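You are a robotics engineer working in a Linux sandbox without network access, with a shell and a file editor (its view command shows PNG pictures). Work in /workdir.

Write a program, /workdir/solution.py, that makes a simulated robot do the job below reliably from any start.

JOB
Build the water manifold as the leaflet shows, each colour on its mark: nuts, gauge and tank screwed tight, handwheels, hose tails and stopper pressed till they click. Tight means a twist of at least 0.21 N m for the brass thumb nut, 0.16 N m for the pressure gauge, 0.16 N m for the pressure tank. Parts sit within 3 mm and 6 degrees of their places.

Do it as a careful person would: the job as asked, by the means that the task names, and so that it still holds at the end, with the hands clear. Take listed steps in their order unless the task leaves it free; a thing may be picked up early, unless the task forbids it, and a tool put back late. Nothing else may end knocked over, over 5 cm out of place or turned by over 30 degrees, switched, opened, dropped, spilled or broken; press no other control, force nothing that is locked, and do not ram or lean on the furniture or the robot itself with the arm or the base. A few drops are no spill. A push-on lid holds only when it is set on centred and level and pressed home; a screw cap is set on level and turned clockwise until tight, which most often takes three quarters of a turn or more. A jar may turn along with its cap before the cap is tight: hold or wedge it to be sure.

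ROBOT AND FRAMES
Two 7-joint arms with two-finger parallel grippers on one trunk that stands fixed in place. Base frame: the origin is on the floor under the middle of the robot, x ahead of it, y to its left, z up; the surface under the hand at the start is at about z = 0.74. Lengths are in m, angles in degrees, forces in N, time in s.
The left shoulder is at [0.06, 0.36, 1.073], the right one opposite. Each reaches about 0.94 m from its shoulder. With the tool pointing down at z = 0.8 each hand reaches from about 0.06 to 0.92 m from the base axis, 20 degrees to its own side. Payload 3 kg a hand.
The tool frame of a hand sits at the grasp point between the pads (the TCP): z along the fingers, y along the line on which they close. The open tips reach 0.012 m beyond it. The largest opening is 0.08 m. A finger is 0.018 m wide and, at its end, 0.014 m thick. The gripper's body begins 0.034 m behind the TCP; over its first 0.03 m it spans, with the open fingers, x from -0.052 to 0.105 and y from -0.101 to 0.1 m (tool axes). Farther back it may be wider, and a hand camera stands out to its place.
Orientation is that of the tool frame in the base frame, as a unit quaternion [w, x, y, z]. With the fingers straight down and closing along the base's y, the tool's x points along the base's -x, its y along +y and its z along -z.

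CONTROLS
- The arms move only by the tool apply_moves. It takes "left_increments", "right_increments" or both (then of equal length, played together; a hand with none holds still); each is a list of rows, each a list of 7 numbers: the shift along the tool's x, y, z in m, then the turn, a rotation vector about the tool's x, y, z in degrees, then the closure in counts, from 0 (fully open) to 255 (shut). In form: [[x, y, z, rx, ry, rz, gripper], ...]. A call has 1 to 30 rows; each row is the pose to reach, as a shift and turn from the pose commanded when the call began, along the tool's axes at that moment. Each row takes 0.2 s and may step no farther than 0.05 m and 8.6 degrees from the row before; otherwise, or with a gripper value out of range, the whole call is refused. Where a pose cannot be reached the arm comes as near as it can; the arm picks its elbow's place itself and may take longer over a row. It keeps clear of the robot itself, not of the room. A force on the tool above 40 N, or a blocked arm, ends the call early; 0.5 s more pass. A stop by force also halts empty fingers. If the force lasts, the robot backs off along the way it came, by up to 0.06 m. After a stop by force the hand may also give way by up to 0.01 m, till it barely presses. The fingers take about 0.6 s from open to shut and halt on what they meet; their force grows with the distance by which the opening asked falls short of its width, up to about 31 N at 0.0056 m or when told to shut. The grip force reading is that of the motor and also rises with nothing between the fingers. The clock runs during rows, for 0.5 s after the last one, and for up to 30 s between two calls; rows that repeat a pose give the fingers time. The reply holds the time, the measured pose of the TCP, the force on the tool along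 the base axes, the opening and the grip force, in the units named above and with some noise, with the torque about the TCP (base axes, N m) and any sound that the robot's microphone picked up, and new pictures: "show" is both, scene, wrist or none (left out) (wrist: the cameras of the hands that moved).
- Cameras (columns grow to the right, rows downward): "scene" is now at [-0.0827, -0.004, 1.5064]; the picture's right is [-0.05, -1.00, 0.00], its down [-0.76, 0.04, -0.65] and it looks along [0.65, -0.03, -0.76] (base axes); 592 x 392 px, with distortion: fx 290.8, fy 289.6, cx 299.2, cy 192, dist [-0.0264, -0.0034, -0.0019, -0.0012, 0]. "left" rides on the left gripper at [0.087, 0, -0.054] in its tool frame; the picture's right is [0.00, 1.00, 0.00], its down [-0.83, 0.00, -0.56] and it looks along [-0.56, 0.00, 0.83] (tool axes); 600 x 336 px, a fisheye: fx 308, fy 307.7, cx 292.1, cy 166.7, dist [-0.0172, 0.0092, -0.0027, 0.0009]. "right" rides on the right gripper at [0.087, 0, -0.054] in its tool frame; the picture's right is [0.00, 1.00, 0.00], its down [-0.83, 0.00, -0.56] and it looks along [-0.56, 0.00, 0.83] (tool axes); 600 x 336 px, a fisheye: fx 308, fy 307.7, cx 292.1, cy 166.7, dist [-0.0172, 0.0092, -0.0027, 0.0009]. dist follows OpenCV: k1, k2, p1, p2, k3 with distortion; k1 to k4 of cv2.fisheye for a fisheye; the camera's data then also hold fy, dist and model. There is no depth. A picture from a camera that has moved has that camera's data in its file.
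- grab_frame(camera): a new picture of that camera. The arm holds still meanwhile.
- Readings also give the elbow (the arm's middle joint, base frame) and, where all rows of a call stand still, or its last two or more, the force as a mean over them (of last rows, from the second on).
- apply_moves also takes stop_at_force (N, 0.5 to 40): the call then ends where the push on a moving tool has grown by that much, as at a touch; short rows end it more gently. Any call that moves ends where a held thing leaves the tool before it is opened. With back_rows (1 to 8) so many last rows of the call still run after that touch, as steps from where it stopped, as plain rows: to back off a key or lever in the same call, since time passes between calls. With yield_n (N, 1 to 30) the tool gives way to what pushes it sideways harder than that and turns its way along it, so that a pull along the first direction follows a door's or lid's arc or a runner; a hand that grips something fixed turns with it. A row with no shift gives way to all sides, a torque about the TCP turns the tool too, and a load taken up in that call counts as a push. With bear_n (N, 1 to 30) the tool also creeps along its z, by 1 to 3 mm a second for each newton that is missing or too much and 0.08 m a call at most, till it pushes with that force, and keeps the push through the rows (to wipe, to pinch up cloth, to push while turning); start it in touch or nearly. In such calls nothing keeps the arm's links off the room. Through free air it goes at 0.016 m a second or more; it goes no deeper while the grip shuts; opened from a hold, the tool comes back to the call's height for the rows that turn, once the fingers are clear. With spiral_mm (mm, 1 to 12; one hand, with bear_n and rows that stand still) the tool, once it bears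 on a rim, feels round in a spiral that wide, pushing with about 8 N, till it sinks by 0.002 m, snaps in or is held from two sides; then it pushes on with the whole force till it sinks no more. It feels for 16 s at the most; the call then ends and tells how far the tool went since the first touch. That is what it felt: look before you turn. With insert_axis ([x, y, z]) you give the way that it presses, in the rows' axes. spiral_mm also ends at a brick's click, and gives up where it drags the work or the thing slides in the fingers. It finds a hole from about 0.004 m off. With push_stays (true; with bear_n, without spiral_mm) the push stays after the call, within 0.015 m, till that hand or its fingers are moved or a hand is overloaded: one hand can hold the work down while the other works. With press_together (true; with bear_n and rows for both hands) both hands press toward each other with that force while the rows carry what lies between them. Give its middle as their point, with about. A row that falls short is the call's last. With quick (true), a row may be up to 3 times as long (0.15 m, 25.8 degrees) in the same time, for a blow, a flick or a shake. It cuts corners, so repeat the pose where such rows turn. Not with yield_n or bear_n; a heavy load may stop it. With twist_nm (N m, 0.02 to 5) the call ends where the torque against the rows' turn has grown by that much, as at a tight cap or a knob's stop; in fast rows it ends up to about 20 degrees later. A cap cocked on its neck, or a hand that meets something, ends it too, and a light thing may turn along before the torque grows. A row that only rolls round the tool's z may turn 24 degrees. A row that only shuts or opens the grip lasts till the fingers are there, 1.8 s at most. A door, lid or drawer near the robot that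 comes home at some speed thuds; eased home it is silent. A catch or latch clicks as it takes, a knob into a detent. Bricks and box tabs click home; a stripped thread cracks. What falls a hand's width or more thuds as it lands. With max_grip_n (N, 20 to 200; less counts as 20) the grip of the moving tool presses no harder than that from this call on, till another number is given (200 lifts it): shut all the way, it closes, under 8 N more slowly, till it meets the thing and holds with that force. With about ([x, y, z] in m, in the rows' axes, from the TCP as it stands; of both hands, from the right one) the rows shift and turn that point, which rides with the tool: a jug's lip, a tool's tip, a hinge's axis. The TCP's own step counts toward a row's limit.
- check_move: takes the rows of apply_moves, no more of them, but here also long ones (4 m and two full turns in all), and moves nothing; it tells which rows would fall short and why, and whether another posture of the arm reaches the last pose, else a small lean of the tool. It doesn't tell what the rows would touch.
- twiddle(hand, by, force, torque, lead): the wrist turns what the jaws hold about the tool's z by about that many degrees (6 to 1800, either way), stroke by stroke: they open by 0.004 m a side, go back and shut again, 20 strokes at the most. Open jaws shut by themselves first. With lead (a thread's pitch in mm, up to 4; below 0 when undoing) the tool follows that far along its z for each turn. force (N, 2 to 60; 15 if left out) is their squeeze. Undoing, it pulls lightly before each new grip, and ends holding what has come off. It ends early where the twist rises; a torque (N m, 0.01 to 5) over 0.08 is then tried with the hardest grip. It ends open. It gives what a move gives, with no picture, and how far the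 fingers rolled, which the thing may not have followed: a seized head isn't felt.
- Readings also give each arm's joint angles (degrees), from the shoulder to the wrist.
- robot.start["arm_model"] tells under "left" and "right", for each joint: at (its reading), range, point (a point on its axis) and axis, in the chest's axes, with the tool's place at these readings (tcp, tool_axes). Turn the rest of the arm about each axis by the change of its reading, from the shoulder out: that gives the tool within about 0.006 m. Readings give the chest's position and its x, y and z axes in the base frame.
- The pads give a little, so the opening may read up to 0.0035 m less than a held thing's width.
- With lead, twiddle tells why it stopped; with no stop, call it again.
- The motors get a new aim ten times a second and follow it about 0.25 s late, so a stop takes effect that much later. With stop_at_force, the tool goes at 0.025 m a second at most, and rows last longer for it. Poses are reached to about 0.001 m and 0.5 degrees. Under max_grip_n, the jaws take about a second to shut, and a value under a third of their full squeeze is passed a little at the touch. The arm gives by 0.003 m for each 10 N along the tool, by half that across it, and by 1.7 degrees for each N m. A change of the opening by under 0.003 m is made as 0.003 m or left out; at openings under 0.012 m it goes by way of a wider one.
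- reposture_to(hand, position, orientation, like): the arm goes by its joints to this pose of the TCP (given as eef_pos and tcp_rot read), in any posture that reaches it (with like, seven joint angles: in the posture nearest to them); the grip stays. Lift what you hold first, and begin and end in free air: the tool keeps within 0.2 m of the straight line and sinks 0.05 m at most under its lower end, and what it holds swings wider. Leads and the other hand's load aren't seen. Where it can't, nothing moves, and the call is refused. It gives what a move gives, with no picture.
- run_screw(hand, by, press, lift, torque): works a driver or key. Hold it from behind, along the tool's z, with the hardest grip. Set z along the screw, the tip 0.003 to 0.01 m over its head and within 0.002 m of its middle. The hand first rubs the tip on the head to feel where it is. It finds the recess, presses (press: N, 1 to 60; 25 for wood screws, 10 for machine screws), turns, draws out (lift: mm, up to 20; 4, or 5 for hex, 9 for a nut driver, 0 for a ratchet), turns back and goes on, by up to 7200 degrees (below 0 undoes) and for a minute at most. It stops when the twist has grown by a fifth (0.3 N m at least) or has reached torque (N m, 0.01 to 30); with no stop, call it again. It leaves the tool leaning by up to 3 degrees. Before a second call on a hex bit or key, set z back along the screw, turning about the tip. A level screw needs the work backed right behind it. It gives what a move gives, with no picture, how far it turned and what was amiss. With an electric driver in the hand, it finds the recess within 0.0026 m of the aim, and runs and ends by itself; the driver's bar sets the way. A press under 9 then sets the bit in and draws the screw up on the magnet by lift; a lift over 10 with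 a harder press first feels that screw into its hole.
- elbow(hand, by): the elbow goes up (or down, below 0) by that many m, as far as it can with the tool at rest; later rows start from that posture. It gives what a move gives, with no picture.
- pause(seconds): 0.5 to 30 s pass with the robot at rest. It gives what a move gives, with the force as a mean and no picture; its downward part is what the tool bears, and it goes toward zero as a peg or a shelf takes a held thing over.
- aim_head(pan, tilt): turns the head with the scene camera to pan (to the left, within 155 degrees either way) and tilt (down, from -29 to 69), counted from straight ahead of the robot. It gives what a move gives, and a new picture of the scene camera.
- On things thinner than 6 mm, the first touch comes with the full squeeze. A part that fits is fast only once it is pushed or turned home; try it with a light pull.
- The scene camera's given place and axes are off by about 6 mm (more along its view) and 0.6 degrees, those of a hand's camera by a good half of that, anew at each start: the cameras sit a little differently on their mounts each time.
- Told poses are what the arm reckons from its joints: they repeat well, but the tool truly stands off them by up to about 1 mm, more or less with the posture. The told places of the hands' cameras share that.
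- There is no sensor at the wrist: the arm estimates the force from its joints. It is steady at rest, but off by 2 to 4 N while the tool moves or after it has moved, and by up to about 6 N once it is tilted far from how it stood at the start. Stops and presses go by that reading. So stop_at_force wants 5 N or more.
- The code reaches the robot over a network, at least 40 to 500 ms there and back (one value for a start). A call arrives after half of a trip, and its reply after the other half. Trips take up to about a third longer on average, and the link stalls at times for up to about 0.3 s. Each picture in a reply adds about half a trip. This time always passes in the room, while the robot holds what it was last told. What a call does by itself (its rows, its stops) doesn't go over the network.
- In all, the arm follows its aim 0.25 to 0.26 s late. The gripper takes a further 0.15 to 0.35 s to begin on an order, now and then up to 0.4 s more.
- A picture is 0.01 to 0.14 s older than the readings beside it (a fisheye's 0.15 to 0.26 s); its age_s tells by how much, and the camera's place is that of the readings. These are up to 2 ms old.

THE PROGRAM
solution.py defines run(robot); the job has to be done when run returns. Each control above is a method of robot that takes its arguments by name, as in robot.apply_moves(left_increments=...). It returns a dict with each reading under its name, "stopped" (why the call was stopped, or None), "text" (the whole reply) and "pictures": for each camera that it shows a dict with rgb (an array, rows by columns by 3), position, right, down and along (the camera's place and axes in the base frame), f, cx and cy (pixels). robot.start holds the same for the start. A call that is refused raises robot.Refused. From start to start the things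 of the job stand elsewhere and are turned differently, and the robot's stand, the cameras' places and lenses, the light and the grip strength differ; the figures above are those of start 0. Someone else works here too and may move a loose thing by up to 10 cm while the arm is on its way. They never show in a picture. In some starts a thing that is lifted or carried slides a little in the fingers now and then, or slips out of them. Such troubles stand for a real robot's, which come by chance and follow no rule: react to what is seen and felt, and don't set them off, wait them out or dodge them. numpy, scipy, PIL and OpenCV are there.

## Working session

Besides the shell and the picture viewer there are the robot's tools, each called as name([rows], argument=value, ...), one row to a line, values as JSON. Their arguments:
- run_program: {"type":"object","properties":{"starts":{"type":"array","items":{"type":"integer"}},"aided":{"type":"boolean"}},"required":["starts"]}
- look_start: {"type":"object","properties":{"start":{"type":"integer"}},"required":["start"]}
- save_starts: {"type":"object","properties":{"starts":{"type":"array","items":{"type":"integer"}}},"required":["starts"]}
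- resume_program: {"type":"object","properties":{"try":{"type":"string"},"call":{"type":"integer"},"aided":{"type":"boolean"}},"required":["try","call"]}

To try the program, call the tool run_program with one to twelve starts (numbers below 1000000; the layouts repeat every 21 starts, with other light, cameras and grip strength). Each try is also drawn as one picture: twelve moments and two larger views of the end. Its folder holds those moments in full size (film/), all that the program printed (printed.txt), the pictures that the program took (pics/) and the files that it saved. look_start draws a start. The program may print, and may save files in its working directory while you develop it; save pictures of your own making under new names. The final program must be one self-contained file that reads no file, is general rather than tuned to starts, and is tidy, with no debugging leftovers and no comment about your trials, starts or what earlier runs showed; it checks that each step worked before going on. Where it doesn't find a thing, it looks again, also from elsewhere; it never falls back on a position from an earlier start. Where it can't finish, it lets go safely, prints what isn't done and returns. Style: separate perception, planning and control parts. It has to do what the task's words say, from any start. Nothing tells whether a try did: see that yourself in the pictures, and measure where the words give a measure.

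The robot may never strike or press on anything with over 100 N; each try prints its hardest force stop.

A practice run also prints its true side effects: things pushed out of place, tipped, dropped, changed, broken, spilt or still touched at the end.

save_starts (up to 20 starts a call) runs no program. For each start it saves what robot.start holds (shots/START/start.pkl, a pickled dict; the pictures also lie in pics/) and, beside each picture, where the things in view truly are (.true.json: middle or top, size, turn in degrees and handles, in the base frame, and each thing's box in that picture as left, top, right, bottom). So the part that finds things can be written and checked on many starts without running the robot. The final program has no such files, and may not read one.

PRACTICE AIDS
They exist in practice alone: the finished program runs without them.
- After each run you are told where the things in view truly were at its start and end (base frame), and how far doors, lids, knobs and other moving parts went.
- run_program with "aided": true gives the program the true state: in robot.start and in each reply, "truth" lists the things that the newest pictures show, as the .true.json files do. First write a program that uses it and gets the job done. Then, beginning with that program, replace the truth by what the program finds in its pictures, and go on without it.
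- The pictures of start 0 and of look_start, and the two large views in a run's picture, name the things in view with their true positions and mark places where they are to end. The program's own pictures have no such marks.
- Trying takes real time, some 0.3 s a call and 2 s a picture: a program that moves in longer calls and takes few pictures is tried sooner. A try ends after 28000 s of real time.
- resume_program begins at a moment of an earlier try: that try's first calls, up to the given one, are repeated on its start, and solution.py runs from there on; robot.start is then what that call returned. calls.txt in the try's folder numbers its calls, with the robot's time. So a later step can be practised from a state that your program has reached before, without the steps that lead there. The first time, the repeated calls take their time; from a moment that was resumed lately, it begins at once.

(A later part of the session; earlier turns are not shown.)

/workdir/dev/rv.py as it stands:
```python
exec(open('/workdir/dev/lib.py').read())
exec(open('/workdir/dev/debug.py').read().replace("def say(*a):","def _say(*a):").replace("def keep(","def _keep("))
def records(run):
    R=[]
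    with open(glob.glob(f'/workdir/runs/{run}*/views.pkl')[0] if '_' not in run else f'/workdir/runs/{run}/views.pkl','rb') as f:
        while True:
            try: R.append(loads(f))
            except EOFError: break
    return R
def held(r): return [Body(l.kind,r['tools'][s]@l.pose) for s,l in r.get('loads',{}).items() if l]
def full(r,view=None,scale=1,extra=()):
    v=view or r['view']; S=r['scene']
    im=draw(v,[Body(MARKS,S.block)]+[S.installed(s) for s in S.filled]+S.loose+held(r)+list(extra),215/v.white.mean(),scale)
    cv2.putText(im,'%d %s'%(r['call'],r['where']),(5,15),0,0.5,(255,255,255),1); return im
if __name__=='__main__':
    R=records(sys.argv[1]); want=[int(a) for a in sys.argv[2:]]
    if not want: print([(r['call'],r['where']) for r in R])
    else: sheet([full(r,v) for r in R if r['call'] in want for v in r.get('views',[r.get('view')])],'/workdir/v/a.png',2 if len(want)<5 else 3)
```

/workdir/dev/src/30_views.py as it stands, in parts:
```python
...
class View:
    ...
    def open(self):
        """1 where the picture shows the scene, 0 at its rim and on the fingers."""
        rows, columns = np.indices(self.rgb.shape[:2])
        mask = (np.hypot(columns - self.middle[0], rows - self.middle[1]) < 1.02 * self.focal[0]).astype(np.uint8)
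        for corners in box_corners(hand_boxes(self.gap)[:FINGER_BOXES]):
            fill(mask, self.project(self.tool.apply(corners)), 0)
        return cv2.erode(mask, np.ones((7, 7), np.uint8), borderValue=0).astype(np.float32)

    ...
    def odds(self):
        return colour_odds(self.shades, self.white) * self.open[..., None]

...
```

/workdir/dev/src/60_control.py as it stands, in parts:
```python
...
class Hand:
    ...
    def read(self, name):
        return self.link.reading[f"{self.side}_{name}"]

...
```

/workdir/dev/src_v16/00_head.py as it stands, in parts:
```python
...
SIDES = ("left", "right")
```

View /workdir/v/b.png

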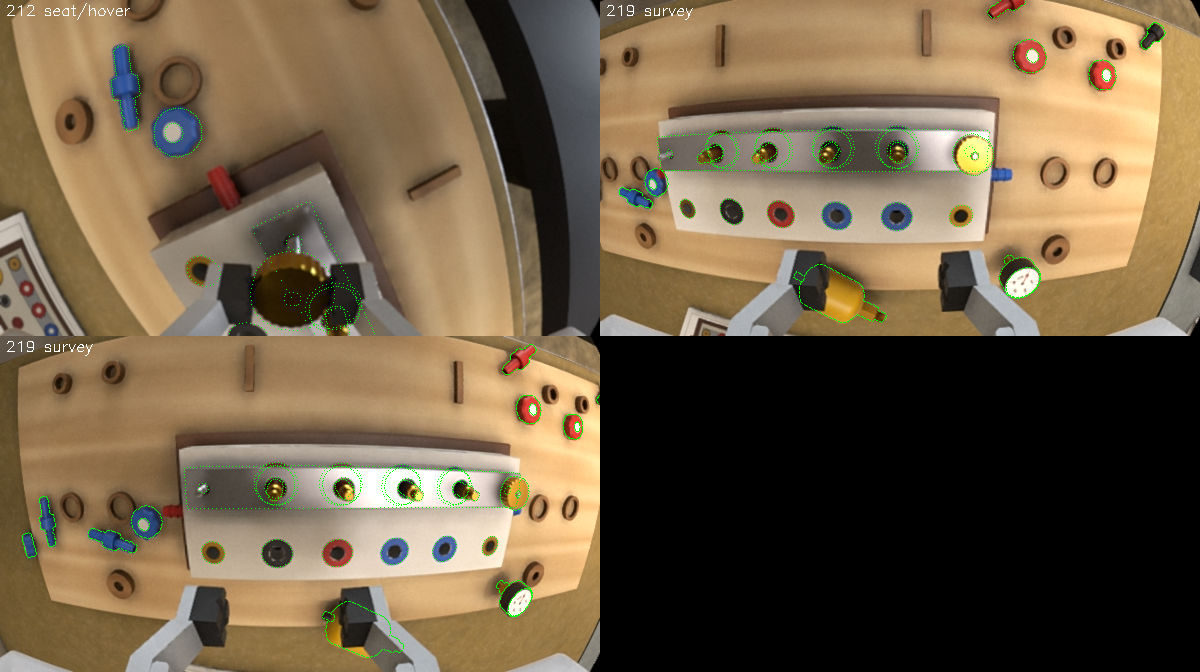

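View /workdir/v/a.png

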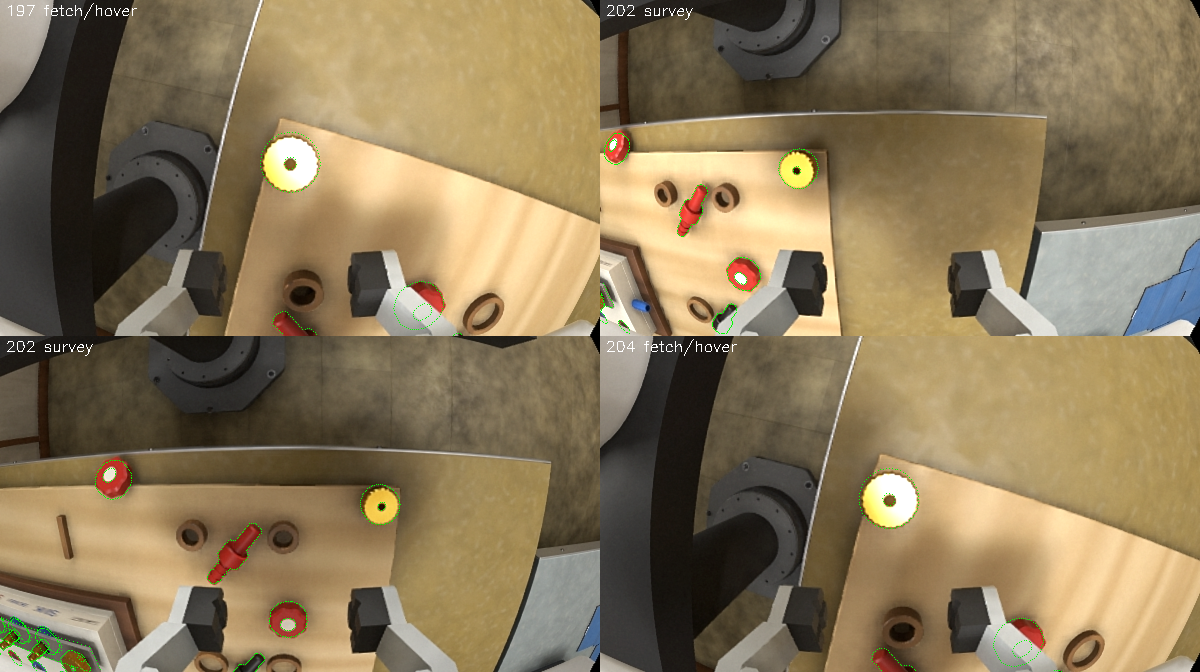

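```bash
cd /workdir; export OMP_NUM_THREADS=1; cat > /tmp/t.py <<'E'
exec(open('/workdir/dev/rv.py').read().split("if __name__")[0])
R=records('018_start19'); r=[r for r in R if r['call']==197][0]; v=r['view']
print(v.white)
for x in range(255,330,5): print(x, v.rgb[155,x], v.odds[155,x].round(1))
E
python3 /tmp/t.py; for s in 5 3 12 18; do echo "== $s"; grep -c . runs/018_start$s/log.txt; grep "SETBACK\|   >\|check\|REFUSED" runs/018_start$s/log.txt | cut -c1-230; done; sed -n '/keeper plate at +0/,/thumb nut at -134 mm along the block real/p' runs/018_start19/log.txt | cut -c1-220
```

```text
[199.16 192.66 177.91]
255 [95 79 56] [-1.  -1.  -1.  -1.  -1.  -1.   0.9 -0.9  1. ]
260 [91 75 52] [-1.  -1.  -1.  -1.  -1.  -1.   0.9 -0.9  1. ]
265 [239 207 101] [-1.  -1.   1.  -1.  -1.  -1.  -1.   0.5  1. ]
270 [255 255 157] [-1. -1.  1. -1. -1. -1. -1.  1.  1.]
275 [254 254 192] [-1.  -1.   0.3 -1.   0.3  0.3 -1.  -0.3 -0.3]
280 [255 255 228] [-1. -1. -1. -1.  1.  1. -1. -1. -1.]
285 [255 255 247] [-1. -1. -1. -1.  1.  1. -1. -1. -1.]
290 [255 254 254] [-1. -1. -1. -1.  1.  1. -1. -1. -1.]
295 [253 252 252] [-1. -1. -1. -1.  1.  1. -1. -1. -1.]
300 [254 253 254] [-1. -1. -1. -1.  1.  1. -1. -1. -1.]
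305 [254 254 254] [-1. -1. -1. -1.  1.  1. -1. -1. -1.]
310 [255 255 255] [-1. -1. -1. -1.  1.  1. -1. -1. -1.]
315 [189 162 130] [-1.  -1.  -1.  -1.   0.7  0.7 -0.7 -1.  -0.7]
320 [201 171 126] [-1.  -1.  -1.  -1.  -0.9 -0.9  0.8 -0.9  0.9]
325 [201 170 126] [-1.  -1.  -1.  -1.  -0.9 -0.9  0.8 -1.   0.9]
== 5
323
 171   345    > twiddle {'by': 180, 'force': 25, 'torque': 0.27, 'lead': 1.0499999999999998}  ['fingers rolled: 180.0', 'strokes: 2']
 172   358    > twiddle {'by': 180, 'force': 25, 'torque': 0.27, 'lead': 1.0499999999999998} the twist at the wrist rose to the torque asked for ['fingers rolled: 2.0', 'strokes: 2']
 221   487    > twiddle {'by': 180, 'force': 25, 'torque': 0.27, 'lead': 1.0499999999999998} the twist at the wrist rose to the torque asked for ['fingers rolled: 111.0', 'strokes: 3']
 261   571    > apply_moves {'stop_at_force': 34}  ['heard: snap']
 291   628    > apply_moves {'bear_n': 12, 'spiral_mm': 4} stopped in row 2 (left hand): it sank and bears again, or is held from two sides; the commanded pose is now the measured one ['the left tool went since the first touch: [-
 298   642    > apply_moves {'stop_at_force': 34} stopped in row 18 (left hand): the force on the tool changed by as much as was asked; the commanded pose now lies on the row's line, as far  ['heard: snap']
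 309   667 REFUSED it found no way there; nothing moved
 309   667 REFUSED it found no way there; nothing moved
 333   713    > apply_moves {'stop_at_force': 34}  ['heard: snap']
 368   786    > apply_moves {'stop_at_force': 34} stopped in row 18 (right hand): the force on the tool changed by as much as was asked; the commanded pose now lies on the row's line, as far ['heard: snap']
 389   826    > apply_moves {'stop_at_force': 34} stopped in row 16 (left hand): the force on the tool changed by as much as was asked; the commanded pose now lies on the row's line, as far  ['heard: snap']
 403   849    > apply_moves {} stopped in row 11 (right hand): the held thing left the tool; the commanded pose is now the measured one ['heard: thud']
 403   849 SETBACK the blue handwheel slipped out of the hand
 428   894    > apply_moves {'stop_at_force': 34} stopped in row 18 (right hand): the force on the tool changed by as much as was asked; the commanded pose now lies on the row's line, as far ['heard: snap']
 446   926    > apply_moves {'bear_n': 12, 'spiral_mm': 4} stopped in row 2 (left hand): it sank and bears again, or is held from two sides; the commanded pose is now the measured one ['the left tool went since the first touch: [-
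 453   939    > apply_moves {'stop_at_force': 34} stopped in row 18 (left hand): the force on the tool changed by as much as was asked; the commanded pose now lies on the row's line, as far  ['heard: snap']
 474   976    > apply_moves {'stop_at_force': 34} stopped in row 18 (left hand): the force on the tool changed by as much as was asked; the commanded pose now lies on the row's line, as far  ['heard: snap']
 511  1065    > twiddle {'by': 180, 'force': 25, 'torque': 0.22, 'lead': 1.5000000000000002} the twist at the wrist rose to the torque asked for ['fingers rolled: 64.0', 'strokes: 3']
 563  1196    > twiddle {'by': 180, 'force': 25, 'torque': 0.22, 'lead': 1.5000000000000002} the twist at the wrist rose to the torque asked for ['fingers rolled: 64.0', 'strokes: 3']
== 3
332
  96   198    > apply_moves {} stopped in row 4 (left hand): the held thing left the tool; the commanded pose is now the measured one []
  96   198 SETBACK the red cartridge slipped out of the hand
 217   491    > twiddle {'by': 180, 'force': 25, 'torque': 0.27, 'lead': 1.0499999999999998}  ['fingers rolled: 180.0', 'strokes: 4']
 218   507    > twiddle {'by': 180, 'force': 25, 'torque': 0.27, 'lead': 1.0499999999999998} the twist at the wrist rose to the torque asked for ['fingers rolled: 50.0', 'strokes: 2']
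 261   640    > twiddle {'by': 180, 'force': 25, 'torque': 0.27, 'lead': 1.0499999999999998} the twist at the wrist rose to the torque asked for ['fingers rolled: 134.0', 'strokes: 3']
 294   713    > apply_moves {'stop_at_force': 34} stopped in row 17 (left hand): the force on the tool changed by as much as was asked; the commanded pose now lies on the row's line, as far  ['heard: snap']
 329   793    > apply_moves {'stop_at_force': 34} stopped in row 18 (left hand): the force on the tool changed by as much as was asked; the commanded pose now lies on the row's line, as far  ['heard: snap']
 358   863    > apply_moves {'stop_at_force': 34} stopped in row 18 (right hand): the force on the tool changed by as much as was asked; the commanded pose now lies on the row's line, as far ['heard: snap']
 400   953    > apply_moves {'bear_n': 12, 'spiral_mm': 4} stopped in row 2 (left hand): it sank and bears again, or is held from two sides; the commanded pose is now the measured one ['the left tool went since the first touch: [0
 407   969    > apply_moves {'stop_at_force': 34}  ['heard: snap']
 427  1013    > apply_moves {'stop_at_force': 34} stopped in row 18 (right hand): the force on the tool changed by as much as was asked; the commanded pose now lies on the row's line, as far ['heard: snap']
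 442  1048    > apply_moves {'bear_n': 12, 'spiral_mm': 4} stopped in row 2 (right hand): it sank and bears again, or is held from two sides; the commanded pose is now the measured one ['the right tool went since the first touch: 
 449  1062    > apply_moves {'stop_at_force': 34} stopped in row 18 (right hand): the force on the tool changed by as much as was asked; the commanded pose now lies on the row's line, as far ['heard: snap']
 464  1096    > apply_moves {'bear_n': 12, 'spiral_mm': 4} stopped in row 2 (right hand): it sank and bears again, or is held from two sides; the commanded pose is now the measured one ['the right tool went since the first touch: 
 471  1111    > apply_moves {'stop_at_force': 34} stopped in row 18 (right hand): the force on the tool changed by as much as was asked; the commanded pose now lies on the row's line, as far ['heard: snap']
 474  1116 SETBACK the red handwheel has moved
 496  1166    > apply_moves {'bear_n': 12, 'spiral_mm': 4} stopped in row 2 (right hand): it sank and bears again, or is held from two sides; the commanded pose is now the measured one ['the right tool went since the first touch: 
 503  1180    > apply_moves {'stop_at_force': 34} stopped in row 18 (right hand): the force on the tool changed by as much as was asked; the commanded pose now lies on the row's line, as far ['heard: snap']
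 543  1279    > twiddle {'by': 180, 'force': 25, 'torque': 0.22, 'lead': 1.5000000000000002} the twist at the wrist rose to the torque asked for ['fingers rolled: 64.0', 'strokes: 3']
 593  1414    > twiddle {'by': 180, 'force': 25, 'torque': 0.22, 'lead': 1.5000000000000002} the twist at the wrist rose to the torque asked for ['fingers rolled: 64.0', 'strokes: 3']
== 12
324
 169   367    > twiddle {'by': 180, 'force': 25, 'torque': 0.27, 'lead': 1.0499999999999998} the twist at the wrist rose to the torque asked for ['fingers rolled: 87.0', 'strokes: 3']
 174   375 SETBACK the thumb nut has moved
 224   511    > twiddle {'by': 180, 'force': 25, 'torque': 0.27, 'lead': 1.0499999999999998} the twist at the wrist rose to the torque asked for ['fingers rolled: 111.0', 'strokes: 3']
 254   577    > apply_moves {'stop_at_force': 34} stopped in row 18 (left hand): the force on the tool changed by as much as was asked; the commanded pose now lies on the row's line, as far  ['heard: snap']
 288   648    > apply_moves {'stop_at_force': 34} stopped in row 18 (left hand): the force on the tool changed by as much as was asked; the commanded pose now lies on the row's line, as far  ['heard: snap']
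 316   714    > apply_moves {'stop_at_force': 34}  ['heard: snap']
 347   775    > apply_moves {'bear_n': 12, 'spiral_mm': 4} stopped in row 2 (right hand): it sank and bears again, or is held from two sides; the commanded pose is now the measured one ['the right tool went since the first touch: 
 354   789    > apply_moves {'stop_at_force': 34} stopped in row 18 (right hand): the force on the tool changed by as much as was asked; the commanded pose now lies on the row's line, as far ['heard: snap']
 370   817    > apply_moves {'bear_n': 12, 'spiral_mm': 4} stopped in row 2 (right hand): it sank and bears again, or is held from two sides; the commanded pose is now the measured one ['the right tool went since the first touch: 
 377   830    > apply_moves {'stop_at_force': 34} stopped in row 18 (right hand): the force on the tool changed by as much as was asked; the commanded pose now lies on the row's line, as far ['heard: snap']
 396   871    > apply_moves {'bear_n': 12, 'spiral_mm': 4} stopped in row 2 (left hand): it sank and bears again, or is held from two sides; the commanded pose is now the measured one ['the left tool went since the first touch: [-
 403   885    > apply_moves {'stop_at_force': 34} stopped in row 17 (left hand): the force on the tool changed by as much as was asked; the commanded pose now lies on the row's line, as far  ['heard: snap']
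 424   930    > apply_moves {'stop_at_force': 34} stopped in row 17 (left hand): the force on the tool changed by as much as was asked; the commanded pose now lies on the row's line, as far  ['heard: snap']
 444   983    > apply_moves {'bear_n': 12, 'spiral_mm': 4}  ['the left tool went since the first touch: [-0.0025, 0.0012, -0.0018]']
 451   998    > apply_moves {'stop_at_force': 34} stopped in row 18 (left hand): the force on the tool changed by as much as was asked; the commanded pose now lies on the row's line, as far  ['heard: snap']
 490  1093    > twiddle {'by': 180, 'force': 25, 'torque': 0.22, 'lead': 1.5000000000000002} the twist at the wrist rose to the torque asked for ['fingers rolled: 64.0', 'strokes: 3']
 535  1180    > apply_moves {'twist_nm': 0.35, 'max_grip_n': 20} stopped in row 5 (left hand): the torque grew by the amount asked; the commanded pose is now the measured one []
 547  1232    > twiddle {'by': 180, 'force': 25, 'torque': 0.22, 'lead': 1.5000000000000002} the twist at the wrist rose to the torque asked for ['fingers rolled: 42.0', 'strokes: 2']
== 18
309
 168   354    > twiddle {'by': 180, 'force': 25, 'torque': 0.27, 'lead': 1.0499999999999998} the twist at the wrist rose to the torque asked for ['fingers rolled: 87.0', 'strokes: 3']
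 225   504    > twiddle {'by': 180, 'force': 25, 'torque': 0.27, 'lead': 1.0499999999999998} the twist at the wrist rose to the torque asked for ['fingers rolled: 87.0', 'strokes: 3']
 255   573    > apply_moves {'stop_at_force': 34}  ['heard: snap']
 284   635    > apply_moves {'bear_n': 12, 'spiral_mm': 4} stopped in row 2 (left hand): it sank and bears again, or is held from two sides; the commanded pose is now the measured one ['the left tool went since the first touch: [-
 291   649    > apply_moves {'stop_at_force': 34}  ['heard: snap']
 319   712    > apply_moves {'stop_at_force': 34} stopped in row 17 (right hand): the force on the tool changed by as much as was asked; the commanded pose now lies on the row's line, as far ['heard: snap']
 353   776    > apply_moves {'stop_at_force': 34} stopped in row 16 (right hand): the force on the tool changed by as much as was asked; the commanded pose now lies on the row's line, as far ['heard: snap']
 380   822    > apply_moves {'stop_at_force': 34} stopped in row 18 (right hand): the force on the tool changed by as much as was asked; the commanded pose now lies on the row's line, as far ['heard: snap']
 398   862    > apply_moves {'bear_n': 12, 'spiral_mm': 4} stopped in row 2 (left hand): it sank and bears again, or is held from two sides; the commanded pose is now the measured one ['the left tool went since the first touch: [-
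 405   876    > apply_moves {'stop_at_force': 34} stopped in row 18 (left hand): the force on the tool changed by as much as was asked; the commanded pose now lies on the row's line, as far  ['heard: snap']
 423   909    > apply_moves {'stop_at_force': 34} stopped in row 18 (left hand): the force on the tool changed by as much as was asked; the commanded pose now lies on the row's line, as far  ['heard: snap']
 439   943    > apply_moves {'bear_n': 12, 'spiral_mm': 4} stopped in row 2 (left hand): it sank and bears again, or is held from two sides; the commanded pose is now the measured one ['the left tool went since the first touch: [0
 446   956    > apply_moves {'stop_at_force': 34}  ['heard: snap']
 483  1046    > twiddle {'by': 180, 'force': 25, 'torque': 0.22, 'lead': 1.5000000000000002} the twist at the wrist rose to the torque asked for ['fingers rolled: 64.0', 'strokes: 3']
 533  1171    > twiddle {'by': 180, 'force': 25, 'torque': 0.22, 'lead': 1.5000000000000002} the twist at the wrist rose to the torque asked for ['fingers rolled: 42.0', 'strokes: 2']
 113   235 ===== keeper plate at +0 mm along the block real 412
 113   235 aim R keeper plate t0 y90 (0.366 -0.087 0.768) spin 90 tilt 7 open 48 cost 12
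 117   245 confirm keeper plate ag 0.95 share 0.96 shift [ 0.03 -0.44 -0.04]
 117   245 pick R keeper plate t0 y80 (0.366 -0.087 0.767) spin 89 tilt 7 open 48 cost 10
 123   255 aim R  (0.468 -0.089 0.817) spin 90 tilt 7 open 46 cost 6
 125   258 load keeper plate firm 0.43 slid 0.53 ag 0.72 n 41 was [-0.71  0.73  9.96] [-0.   -0.12 -0.99] is [-0.55  1.03  9.24] [-0.   -0.12 -0.99]
 125   258 block ag 1.00 n 76 [-0.53  1.31  0.04] 0.11
 126   260 load keeper plate firm 0.47 slid 0.75 ag 0.63 n 36 was [-0.55  1.03  9.24] [-0.   -0.12 -0.99] is [0.09 1.51 8.3 ] [-0.03 -0.12 -0.99]
 126   260 block ag 1.00 n 72 [ 0.25 -0.06  0.05] 0.0
 127   262 load keeper plate firm 0.57 slid 0.69 ag 0.54 n 31 was [0.09 1.51 8.3 ] [-0.03 -0.12 -0.99] is [0.58 2.08 8.05] [-0.05 -0.12 -0.99]
 127   262 block ag 1.00 n 72 [ 0.14 -0.1  -0.06] 0.02
 129   266 height 41.3 entered 8.0 off [-0.37  0.41]
 130   268 height 32.3 entered 8.0 off [0.84 0.21]
 131   270 height 32.2 entered 8.0 off [0.88 0.32]
 133   276    > apply_moves {'bear_n': 12, 'spiral_mm': 4} stopped in row 2 (right hand): it sank and bears again, or is held from two sides; the commanded pose is now the measured one ['the right tool went since the fir
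 134   277 height 22.0 entered 8.0 off [-0.78 -1.36]
 135   279 load keeper plate firm 0.36 slid 0.64 ag 0.81 n 48 was [0.58 2.08 8.05] [-0.05 -0.12 -0.99] is [0.97 0.35 8.39] [-0.07 -0.12 -0.99]
 135   279 block ag 1.00 n 69 [0.04 0.08 0.1 ] -0.02
 136   281 load keeper plate firm 0.42 slid 0.53 ag 0.77 n 46 was [0.97 0.35 8.39] [-0.07 -0.12 -0.99] is [0.78 0.23 8.74] [-0.07 -0.13 -0.99]
 136   281 block ag 1.00 n 73 [-0.04  0.15 -0.13] 0.05
 137   284 load keeper plate firm 0.44 slid 0.54 ag 0.75 n 46 was [0.78 0.23 8.74] [-0.07 -0.13 -0.99] is [ 1.26 -0.03  8.93] [-0.07 -0.13 -0.99]
 137   284 block ag 1.00 n 74 [-0.08 -0.22  0.12] -0.03
 138   285 height 41.0 entered 8.0 off [0.21 0.32]
 139   288 height 31.2 entered 8.0 off [-0.61  0.06]
 140   290 height 30.9 entered 8.0 off [0.66 0.3 ]
 142   296    > apply_moves {'bear_n': 12, 'spiral_mm': 4} stopped in row 2 (right hand): it sank and bears again, or is held from two sides; the commanded pose is now the measured one ['the right tool went since the fir
 143   297 height 9.2 entered 8.0 off [ 0.35 -1.74]
 144   299 aim R  (0.469 -0.087 0.824) spin 90 tilt 0 open 0 cost 2
 146   302 block ag 0.91 n 104 [ 0.1  -0.21 -0.19] 0.03
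 146   302 slot keeper plate at +0 mm along the block ag 0.24 n 23 share 0.51 [0.25 0.07 0.73]
 146   302 ===== thumb nut at -134 mm along the block real 556
```

```bash
cd /workdir; export OMP_NUM_THREADS=1; python3 dev/rv.py 018_start19 125 127 132 137; grep -h "load keeper" runs/01[78]_*/log.txt | cut -c1-170
```

```text
 117   199 load keeper plate firm 0.41 slid 0.41 ag 0.73 n 53 was [ 0.34 -0.73 10.03] [ 0.    0.12 -0.99] is [ 0.19 -2.09 10.15] [ 0.01  0.12 -0.99]
 118   201 load keeper plate firm 0.40 slid 0.49 ag 0.71 n 53 was [ 0.19 -2.09 10.15] [ 0.01  0.12 -0.99] is [-0.29 -2.02 10.47] [ 0.01  0.12 -0.99]
 119   202 load keeper plate firm 0.42 slid 0.54 ag 0.67 n 50 was [-0.29 -2.02 10.47] [ 0.01  0.12 -0.99] is [-0.59 -1.93 10.26] [ 0.01  0.12 -0.99]
 130   232 load keeper plate firm 0.32 slid 0.47 ag 0.83 n 71 was [-0.19  0.   13.65] [ 0.  0. -1.] is [-0.82  0.78 14.2 ] [-0. -0. -1.]
 131   233 load keeper plate firm 0.39 slid 0.47 ag 0.73 n 63 was [-0.82  0.78 14.2 ] [-0. -0. -1.] is [-0.98  0.4  14.47] [-0.01 -0.   -1.  ]
 132   235 load keeper plate firm 0.39 slid 0.38 ag 0.75 n 65 was [-0.98  0.4  14.47] [-0.01 -0.   -1.  ] is [-0.83  0.35 14.03] [-0.01 -0.   -1.  ]
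 115   206 load keeper plate firm 0.82 slid 0.56 ag 0.51 n 31 was [-0.3  -0.73  9.87] [ 0.    0.12 -0.99] is [3.75 2.08 6.76] [-0.03  0.17 -0.98]
 116   208 load keeper plate firm 0.51 slid 0.60 ag 0.56 n 34 was [3.75 2.08 6.76] [-0.03  0.17 -0.98] is [3.63 2.01 7.16] [-0.04  0.17 -0.98]
 129   261 load keeper plate firm 0.43 slid 0.43 ag 0.70 n 56 was [-0.2   0.73 11.88] [-0.   -0.12 -0.99] is [-0.39  1.1  12.57] [ 0.01 -0.12 -0.99]
 130   263 load keeper plate firm 0.41 slid 0.38 ag 0.76 n 61 was [-0.39  1.1  12.57] [ 0.01 -0.12 -0.99] is [-0.29  0.91 12.87] [ 0.01 -0.13 -0.99]
 131   265 load keeper plate firm 0.41 slid 0.38 ag 0.76 n 61 was [-0.29  0.91 12.87] [ 0.01 -0.13 -0.99] is [-0.49  0.96 12.61] [ 0.   -0.13 -0.99]
 131   248 load keeper plate firm 0.41 slid 0.39 ag 0.73 n 59 was [ 0.46 -0.73  9.44] [ 0.    0.12 -0.99] is [ 0.   -0.96 10.12] [ 0.01  0.13 -0.99]
 132   250 load keeper plate firm 0.41 slid 0.33 ag 0.70 n 57 was [ 0.   -0.96 10.12] [ 0.01  0.13 -0.99] is [-0.38 -0.95 10.18] [ 0.01  0.12 -0.99]
 133   251 load keeper plate firm 0.33 slid 0.37 ag 0.84 n 68 was [-0.38 -0.95 10.18] [ 0.01  0.12 -0.99] is [-0.73 -0.66 10.41] [ 0.01  0.12 -0.99]
 167   402 load keeper plate firm 0.44 slid 0.46 ag 0.76 n 56 was [ 0.19  0.73 10.4 ] [-0.   -0.12 -0.99] is [-0.65  0.46 10.69] [ 0.01 -0.12 -0.99]
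 168   404 load keeper plate firm 0.50 slid 0.47 ag 0.64 n 48 was [-0.65  0.46 10.69] [ 0.01 -0.12 -0.99] is [-0.84  0.4  11.26] [ 0.01 -0.13 -0.99]
 118   223 load keeper plate firm 0.48 slid 0.37 ag 0.63 n 43 was [ 0.01 -0.73  9.96] [ 0.    0.12 -0.99] is [-0.27  0.53 10.64] [ 0.    0.13 -0.99]
 119   225 load keeper plate firm 0.38 slid 0.37 ag 0.75 n 53 was [-0.27  0.53 10.64] [ 0.    0.13 -0.99] is [-0.79  0.79 10.73] [ 0.01  0.13 -0.99]
 139   267 load keeper plate firm 0.50 slid 0.64 ag 0.61 n 51 was [ 0.54  0.73 10.22] [-0.   -0.12 -0.99] is [ 0.3  -0.11 10.86] [ 0.01 -0.12 -0.99]
 140   269 load keeper plate firm 0.49 slid 0.50 ag 0.68 n 57 was [ 0.3  -0.11 10.86] [ 0.01 -0.12 -0.99] is [ 0.23  0.11 10.99] [ 0.01 -0.13 -0.99]
 141   270 load keeper plate firm 0.51 slid 0.55 ag 0.61 n 51 was [ 0.23  0.11 10.99] [ 0.01 -0.13 -0.99] is [-0.16  0.16 11.29] [ 0.01 -0.13 -0.99]
 118   216 load keeper plate firm 0.36 slid 0.35 ag 0.74 n 58 was [ 0.1  -0.73  9.33] [ 0.    0.12 -0.99] is [-0.17 -2.41  9.26] [ 0.    0.13 -0.99]
 119   217 load keeper plate firm 0.37 slid 0.36 ag 0.74 n 58 was [-0.17 -2.41  9.26] [ 0.    0.13 -0.99] is [-0.29 -2.19  9.28] [ 0.    0.13 -0.99]
 120   219 load keeper plate firm 0.36 slid 0.33 ag 0.74 n 58 was [-0.29 -2.19  9.28] [ 0.    0.13 -0.99] is [-0.47 -2.38  9.43] [-0.    0.13 -0.99]
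 125   258 load keeper plate firm 0.43 slid 0.53 ag 0.72 n 41 was [-0.71  0.73  9.96] [-0.   -0.12 -0.99] is [-0.55  1.03  9.24] [-0.   -0.12 -0.99]
 126   260 load keeper plate firm 0.47 slid 0.75 ag 0.63 n 36 was [-0.55  1.03  9.24] [-0.   -0.12 -0.99] is [0.09 1.51 8.3 ] [-0.03 -0.12 -0.99]
 127   262 load keeper plate firm 0.57 slid 0.69 ag 0.54 n 31 was [0.09 1.51 8.3 ] [-0.03 -0.12 -0.99] is [0.58 2.08 8.05] [-0.05 -0.12 -0.99]
 135   279 load keeper plate firm 0.36 slid 0.64 ag 0.81 n 48 was [0.58 2.08 8.05] [-0.05 -0.12 -0.99] is [0.97 0.35 8.39] [-0.07 -0.12 -0.99]
 136   281 load keeper plate firm 0.42 slid 0.53 ag 0.77 n 46 was [0.97 0.35 8.39] [-0.07 -0.12 -0.99] is [0.78 0.23 8.74] [-0.07 -0.13 -0.99]
 137   284 load keeper plate firm 0.44 slid 0.54 ag 0.75 n 46 was [0.78 0.23 8.74] [-0.07 -0.13 -0.99] is [ 1.26 -0.03  8.93] [-0.07 -0.13 -0.99]
 167   340 load keeper plate firm 0.37 slid 0.39 ag 0.73 n 58 was [ 0.42 -0.73 12.2 ] [ 0.    0.12 -0.99] is [ 0.88 -2.51 11.43] [ 0.    0.13 -0.99]
 168   342 load keeper plate firm 0.38 slid 0.37 ag 0.71 n 57 was [ 0.88 -2.51 11.43] [ 0.    0.13 -0.99] is [ 0.9  -2.92 11.53] [-0.    0.13 -0.99]
 117   212 load keeper plate firm 0.48 slid 0.50 ag 0.71 n 45 was [ 0.24 -0.73  9.64] [-0.    0.12 -0.99] is [0.5  0.88 8.7 ] [-0.01  0.12 -0.99]
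 118   213 load keeper plate firm 0.44 slid 0.35 ag 0.74 n 48 was [0.5  0.88 8.7 ] [-0.01  0.12 -0.99] is [0.14 1.13 9.71] [ 0.    0.12 -0.99]
 119   215 load keeper plate firm 0.35 slid 0.44 ag 0.80 n 53 was [0.14 1.13 9.71] [ 0.    0.12 -0.99] is [-0.48  1.17 10.11] [ 0.01  0.12 -0.99]
```

View /workdir/v/a.png

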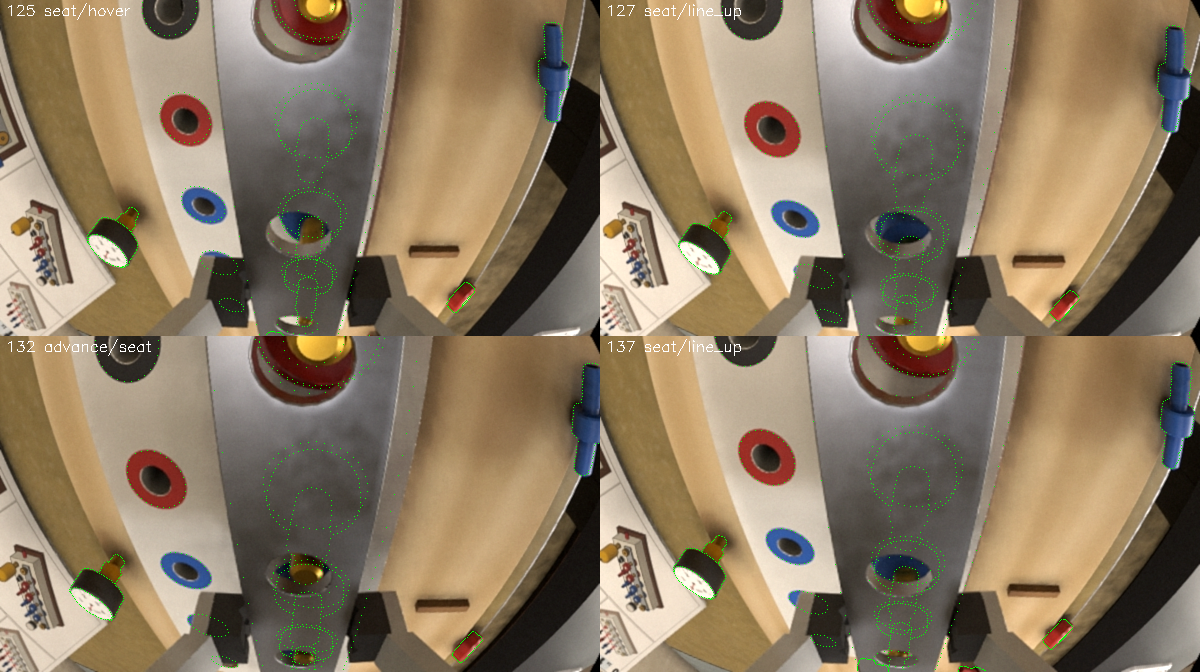

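```bash
cd /workdir; cp -r dev/src dev/src_v18; cat dev/t_det2.py; cat dev/t_new.py | head -40; cat dev/build.py; df -h /workdir | tail -1; du -sh runs; ls shots 2>/dev/null | wc -l
```

```text
"""t_det2.py RUN... : redo the first survey's detection offline and compare with the truth"""
exec(open('/workdir/dev/rv.py').read().split("if __name__")[0])
import json
def truth_of(st):
    TT={}
    for f in glob.glob(f'/workdir/shots/{st}/pics/*.true.json'):
        d=json.load(open(f)); d=d if isinstance(d,list) else d.get('things',d)
        for t in d: TT[(t['name'],tuple(t['centre']))]=t
    return list(TT.values())
for run in sys.argv[1:]:
    if run.isdigit(): st=int(run); L,V,S=scene_of(st)
    else: r=records(run)[0]; S,V=r['scene'],r['views']; S.loose=[]; st=int(run.split('start')[1])%21
    T=truth_of(st); t=time.time(); find_parts(S,V)
    print('==',run,'%.0fs'%(time.time()-t),'missing',[k.name for k in S.missing()])
    for b in S.loose:
        k=b.kind.name.split()[-1]; c=[t for t in T if k in t['name']]; ok=True
        if c:
            t=min(c,key=lambda t:norm(b.centre-t['centre'])); ok=norm(b.centre-t['centre'])<0.004 and abs(b.tilt-t['tilt'])<10
        if not ok or b.doubtful: print('   ','ok ' if ok else 'BAD','doubt' if b.doubtful else '     ',b.kind.name,versus(b,T),'pl %.2f'%plausibility(b,S),np.round(b.note[:3],2),[(a[0].split()[-1][:4],)+a[1:] for a in b.note[3]] if not ok else '')
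    if not S.missing(): pickle.dump([(b.kind.name,b.pose.p,b.pose.R) for b in S.loose]+[(n,p.p,p.R) for n,p in (('block',S.block),('board',S.board),('leaflet',S.leaflet))],open(f'/workdir/dev/scene{st}.pkl','wb'))
"""t_new.py RUN... : first survey against truth; saves dev/scene<layout>.pkl if missing"""
exec(open('/workdir/dev/rv.py').read().split("if __name__")[0])
for run in sys.argv[1:]:
    r=records(run)[0]; S=r['scene']; st=int(run.split('start')[1])%21
    T=[t for t in (r['truth'] or [])]
    out=[]
    S0=pickle.load(open(f'/workdir/shots/{st}/start.pkl','rb')) if os.path.exists(f'/workdir/shots/{st}/start.pkl') else None
    import json
    TT={}
    for f in glob.glob(f'/workdir/shots/{st}/pics/*.true.json'):
        d=json.load(open(f)); d=d if isinstance(d,list) else d.get('things',d)
        for t in d: TT[(t['name'],tuple(t['centre']))]=t
    T=list(TT.values())
    print('==',run,'missing',[k.name for k in S.missing()])
    for b in S.loose:
        s=versus(b,T); k=b.kind.name.split()[-1]; c=[t for t in T if k in t['name']]
        if c:
            t=min(c,key=lambda t:norm(b.centre-t['centre']))
            if norm(b.centre-t['centre'])<0.003 and abs(b.tilt-t['tilt'])<8: continue
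        print('   ',b.kind.name,s)
    f=f'/workdir/dev/scene{st}.pkl'
    if not os.path.exists(f): pickle.dump([(b.kind.name,b.pose.p,b.pose.R) for b in S.loose]+[(n,p.p,p.R) for n,p in (('block',S.block),('board',S.board),('leaflet',S.leaflet))],open(f,'wb'))
"""build.py dev [resume=path] [stop=name] [extra=file] | release"""
import sys,glob,re
opts=dict(a.split('=') for a in sys.argv[2:])
src=''.join(open(f).read() for f in sorted(glob.glob('/workdir/dev/src/*.py')))
if sys.argv[1]=='release':
    src='\n'.join(l for l in src.split('\n') if not l.endswith('#DBG'))
else:
    src+=open('/workdir/dev/debug.py').read()+'RESUME, STOP_AT, MAXSET = %r, %r, %s\n'%(opts.get('resume'),opts.get('stop'),opts.get('maxset',99))
    if 'resume' in opts: src=src.replace('    assembler = Assembler(robot)\n','    assembler = None\n')
    if 'extra' in opts: src+=open(opts['extra']).read()
compile(src,'solution.py','exec'); open(opts.get('out','/workdir/solution.py'),'w').write(src); print(len(src.split('\n')),'lines')
/dev/vda        252G  6.3G   75G   8% /
4.8G	runs
20
```

```bash
cd /workdir; export OMP_NUM_THREADS=1; cat > /tmp/t.py <<'E'
exec(open('/workdir/dev/rv.py').read().split("if __name__")[0])
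for run in sorted(os.listdir('/workdir/runs')):
    if not run.startswith(('014','016','017','018')): continue
    R=records(run); V=[v for r in R for v in r.get('views',[r.get('view')])]
    out=[]
    for side in SIDES:
        W=[v for v in V if v.side==side]
        if not W: continue
        mx=np.array([cv2.erode(cv2.GaussianBlur(v.rgb,(0,0),1),np.ones((3,3))).reshape(-1,3).max(0) for v in W])
        out.append('%s white %s max %s p75 %s'%(side[0],W[-1].white.round().astype(int),mx.max(0),np.percentile(mx,75,axis=0).astype(int)))
    print(run,*out)
E
python3 /tmp/t.py
```

```text
014_start1 l white [199 186 177] max [255 255 255] p75 [254 244 238] r white [206 202 194] max [242 246 248] p75 [230 232 230]
014_start10 l white [188 189 184] max [255 250 253] p75 [234 234 234] r white [218 215 207] max [255 255 255] p75 [255 255 253]
014_start4 l white [236 215 188] max [255 251 248] p75 [251 240 230] r white [254 252 234] max [255 255 255] p75 [255 255 255]
016_start11 l white [201 196 184] max [255 254 254] p75 [254 249 240] r white [255 255 254] max [255 255 255] p75 [255 255 255]
016_start12 l white [162 147 129] max [240 232 223] p75 [226 214 195] r white [188 178 160] max [255 255 245] p75 [224 219 200]
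016_start14 l white [204 192 175] max [255 255 255] p75 [255 253 248] r white [211 199 185] max [255 255 255] p75 [240 224 220]
016_start2 l white [204 189 171] max [255 255 255] p75 [255 254 253] r white [159 149 140] max [240 232 232] p75 [219 202 210]
016_start8 l white [208 192 171] max [255 255 255] p75 [255 253 250] r white [238 224 200] max [255 255 255] p75 [255 254 251]
016_start9 l white [245 224 196] max [255 255 255] p75 [255 255 253] r white [229 214 189] max [255 255 255] p75 [255 242 219]
017_start0 l white [199 180 157] max [255 255 255] p75 [255 246 230] r white [208 193 173] max [255 255 255] p75 [245 232 223]
017_start17 l white [206 191 168] max [255 255 255] p75 [245 240 233] r white [220 205 181] max [255 254 246] p75 [251 241 235]
017_start5 l white [230 206 190] max [255 255 255] p75 [255 250 243] r white [245 229 207] max [255 255 255] p75 [255 255 244]
017_start6 l white [205 190 175] max [244 234 227] p75 [236 224 215] r white [244 231 221] max [255 255 255] p75 [255 255 254]
017_start8 l white [207 191 171] max [255 255 255] p75 [255 250 239] r white [238 224 199] max [255 255 255] p75 [255 254 249]
017_start9 l white [225 206 182] max [255 255 255] p75 [255 255 251] r white [229 214 190] max [255 255 255] p75 [255 254 236]
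018_start12 l white [160 147 129] max [244 240 231] p75 [211 202 186] r white [188 177 160] max [255 255 245] p75 [227 220 211]
018_start16 l white [195 180 162] max [255 255 255] p75 [255 255 251] r white [191 180 168] max [249 250 255] p75 [225 214 219]
018_start18 l white [188 173 149] max [255 255 254] p75 [249 237 226] r white [209 194 173] max [255 255 255] p75 [255 253 248]
018_start19 l white [199 193 178] max [255 255 255] p75 [254 254 253] r white [207 194 178] max [255 255 255] p75 [250 236 230]
018_start3 l white [159 142 119] max [255 255 255] p75 [250 248 240] r white [175 156 129] max [255 255 255] p75 [247 224 215]
018_start5 l white [218 200 183] max [255 255 255] p75 [255 249 240] r white [247 230 206] max [255 255 255] p75 [255 254 240]
```

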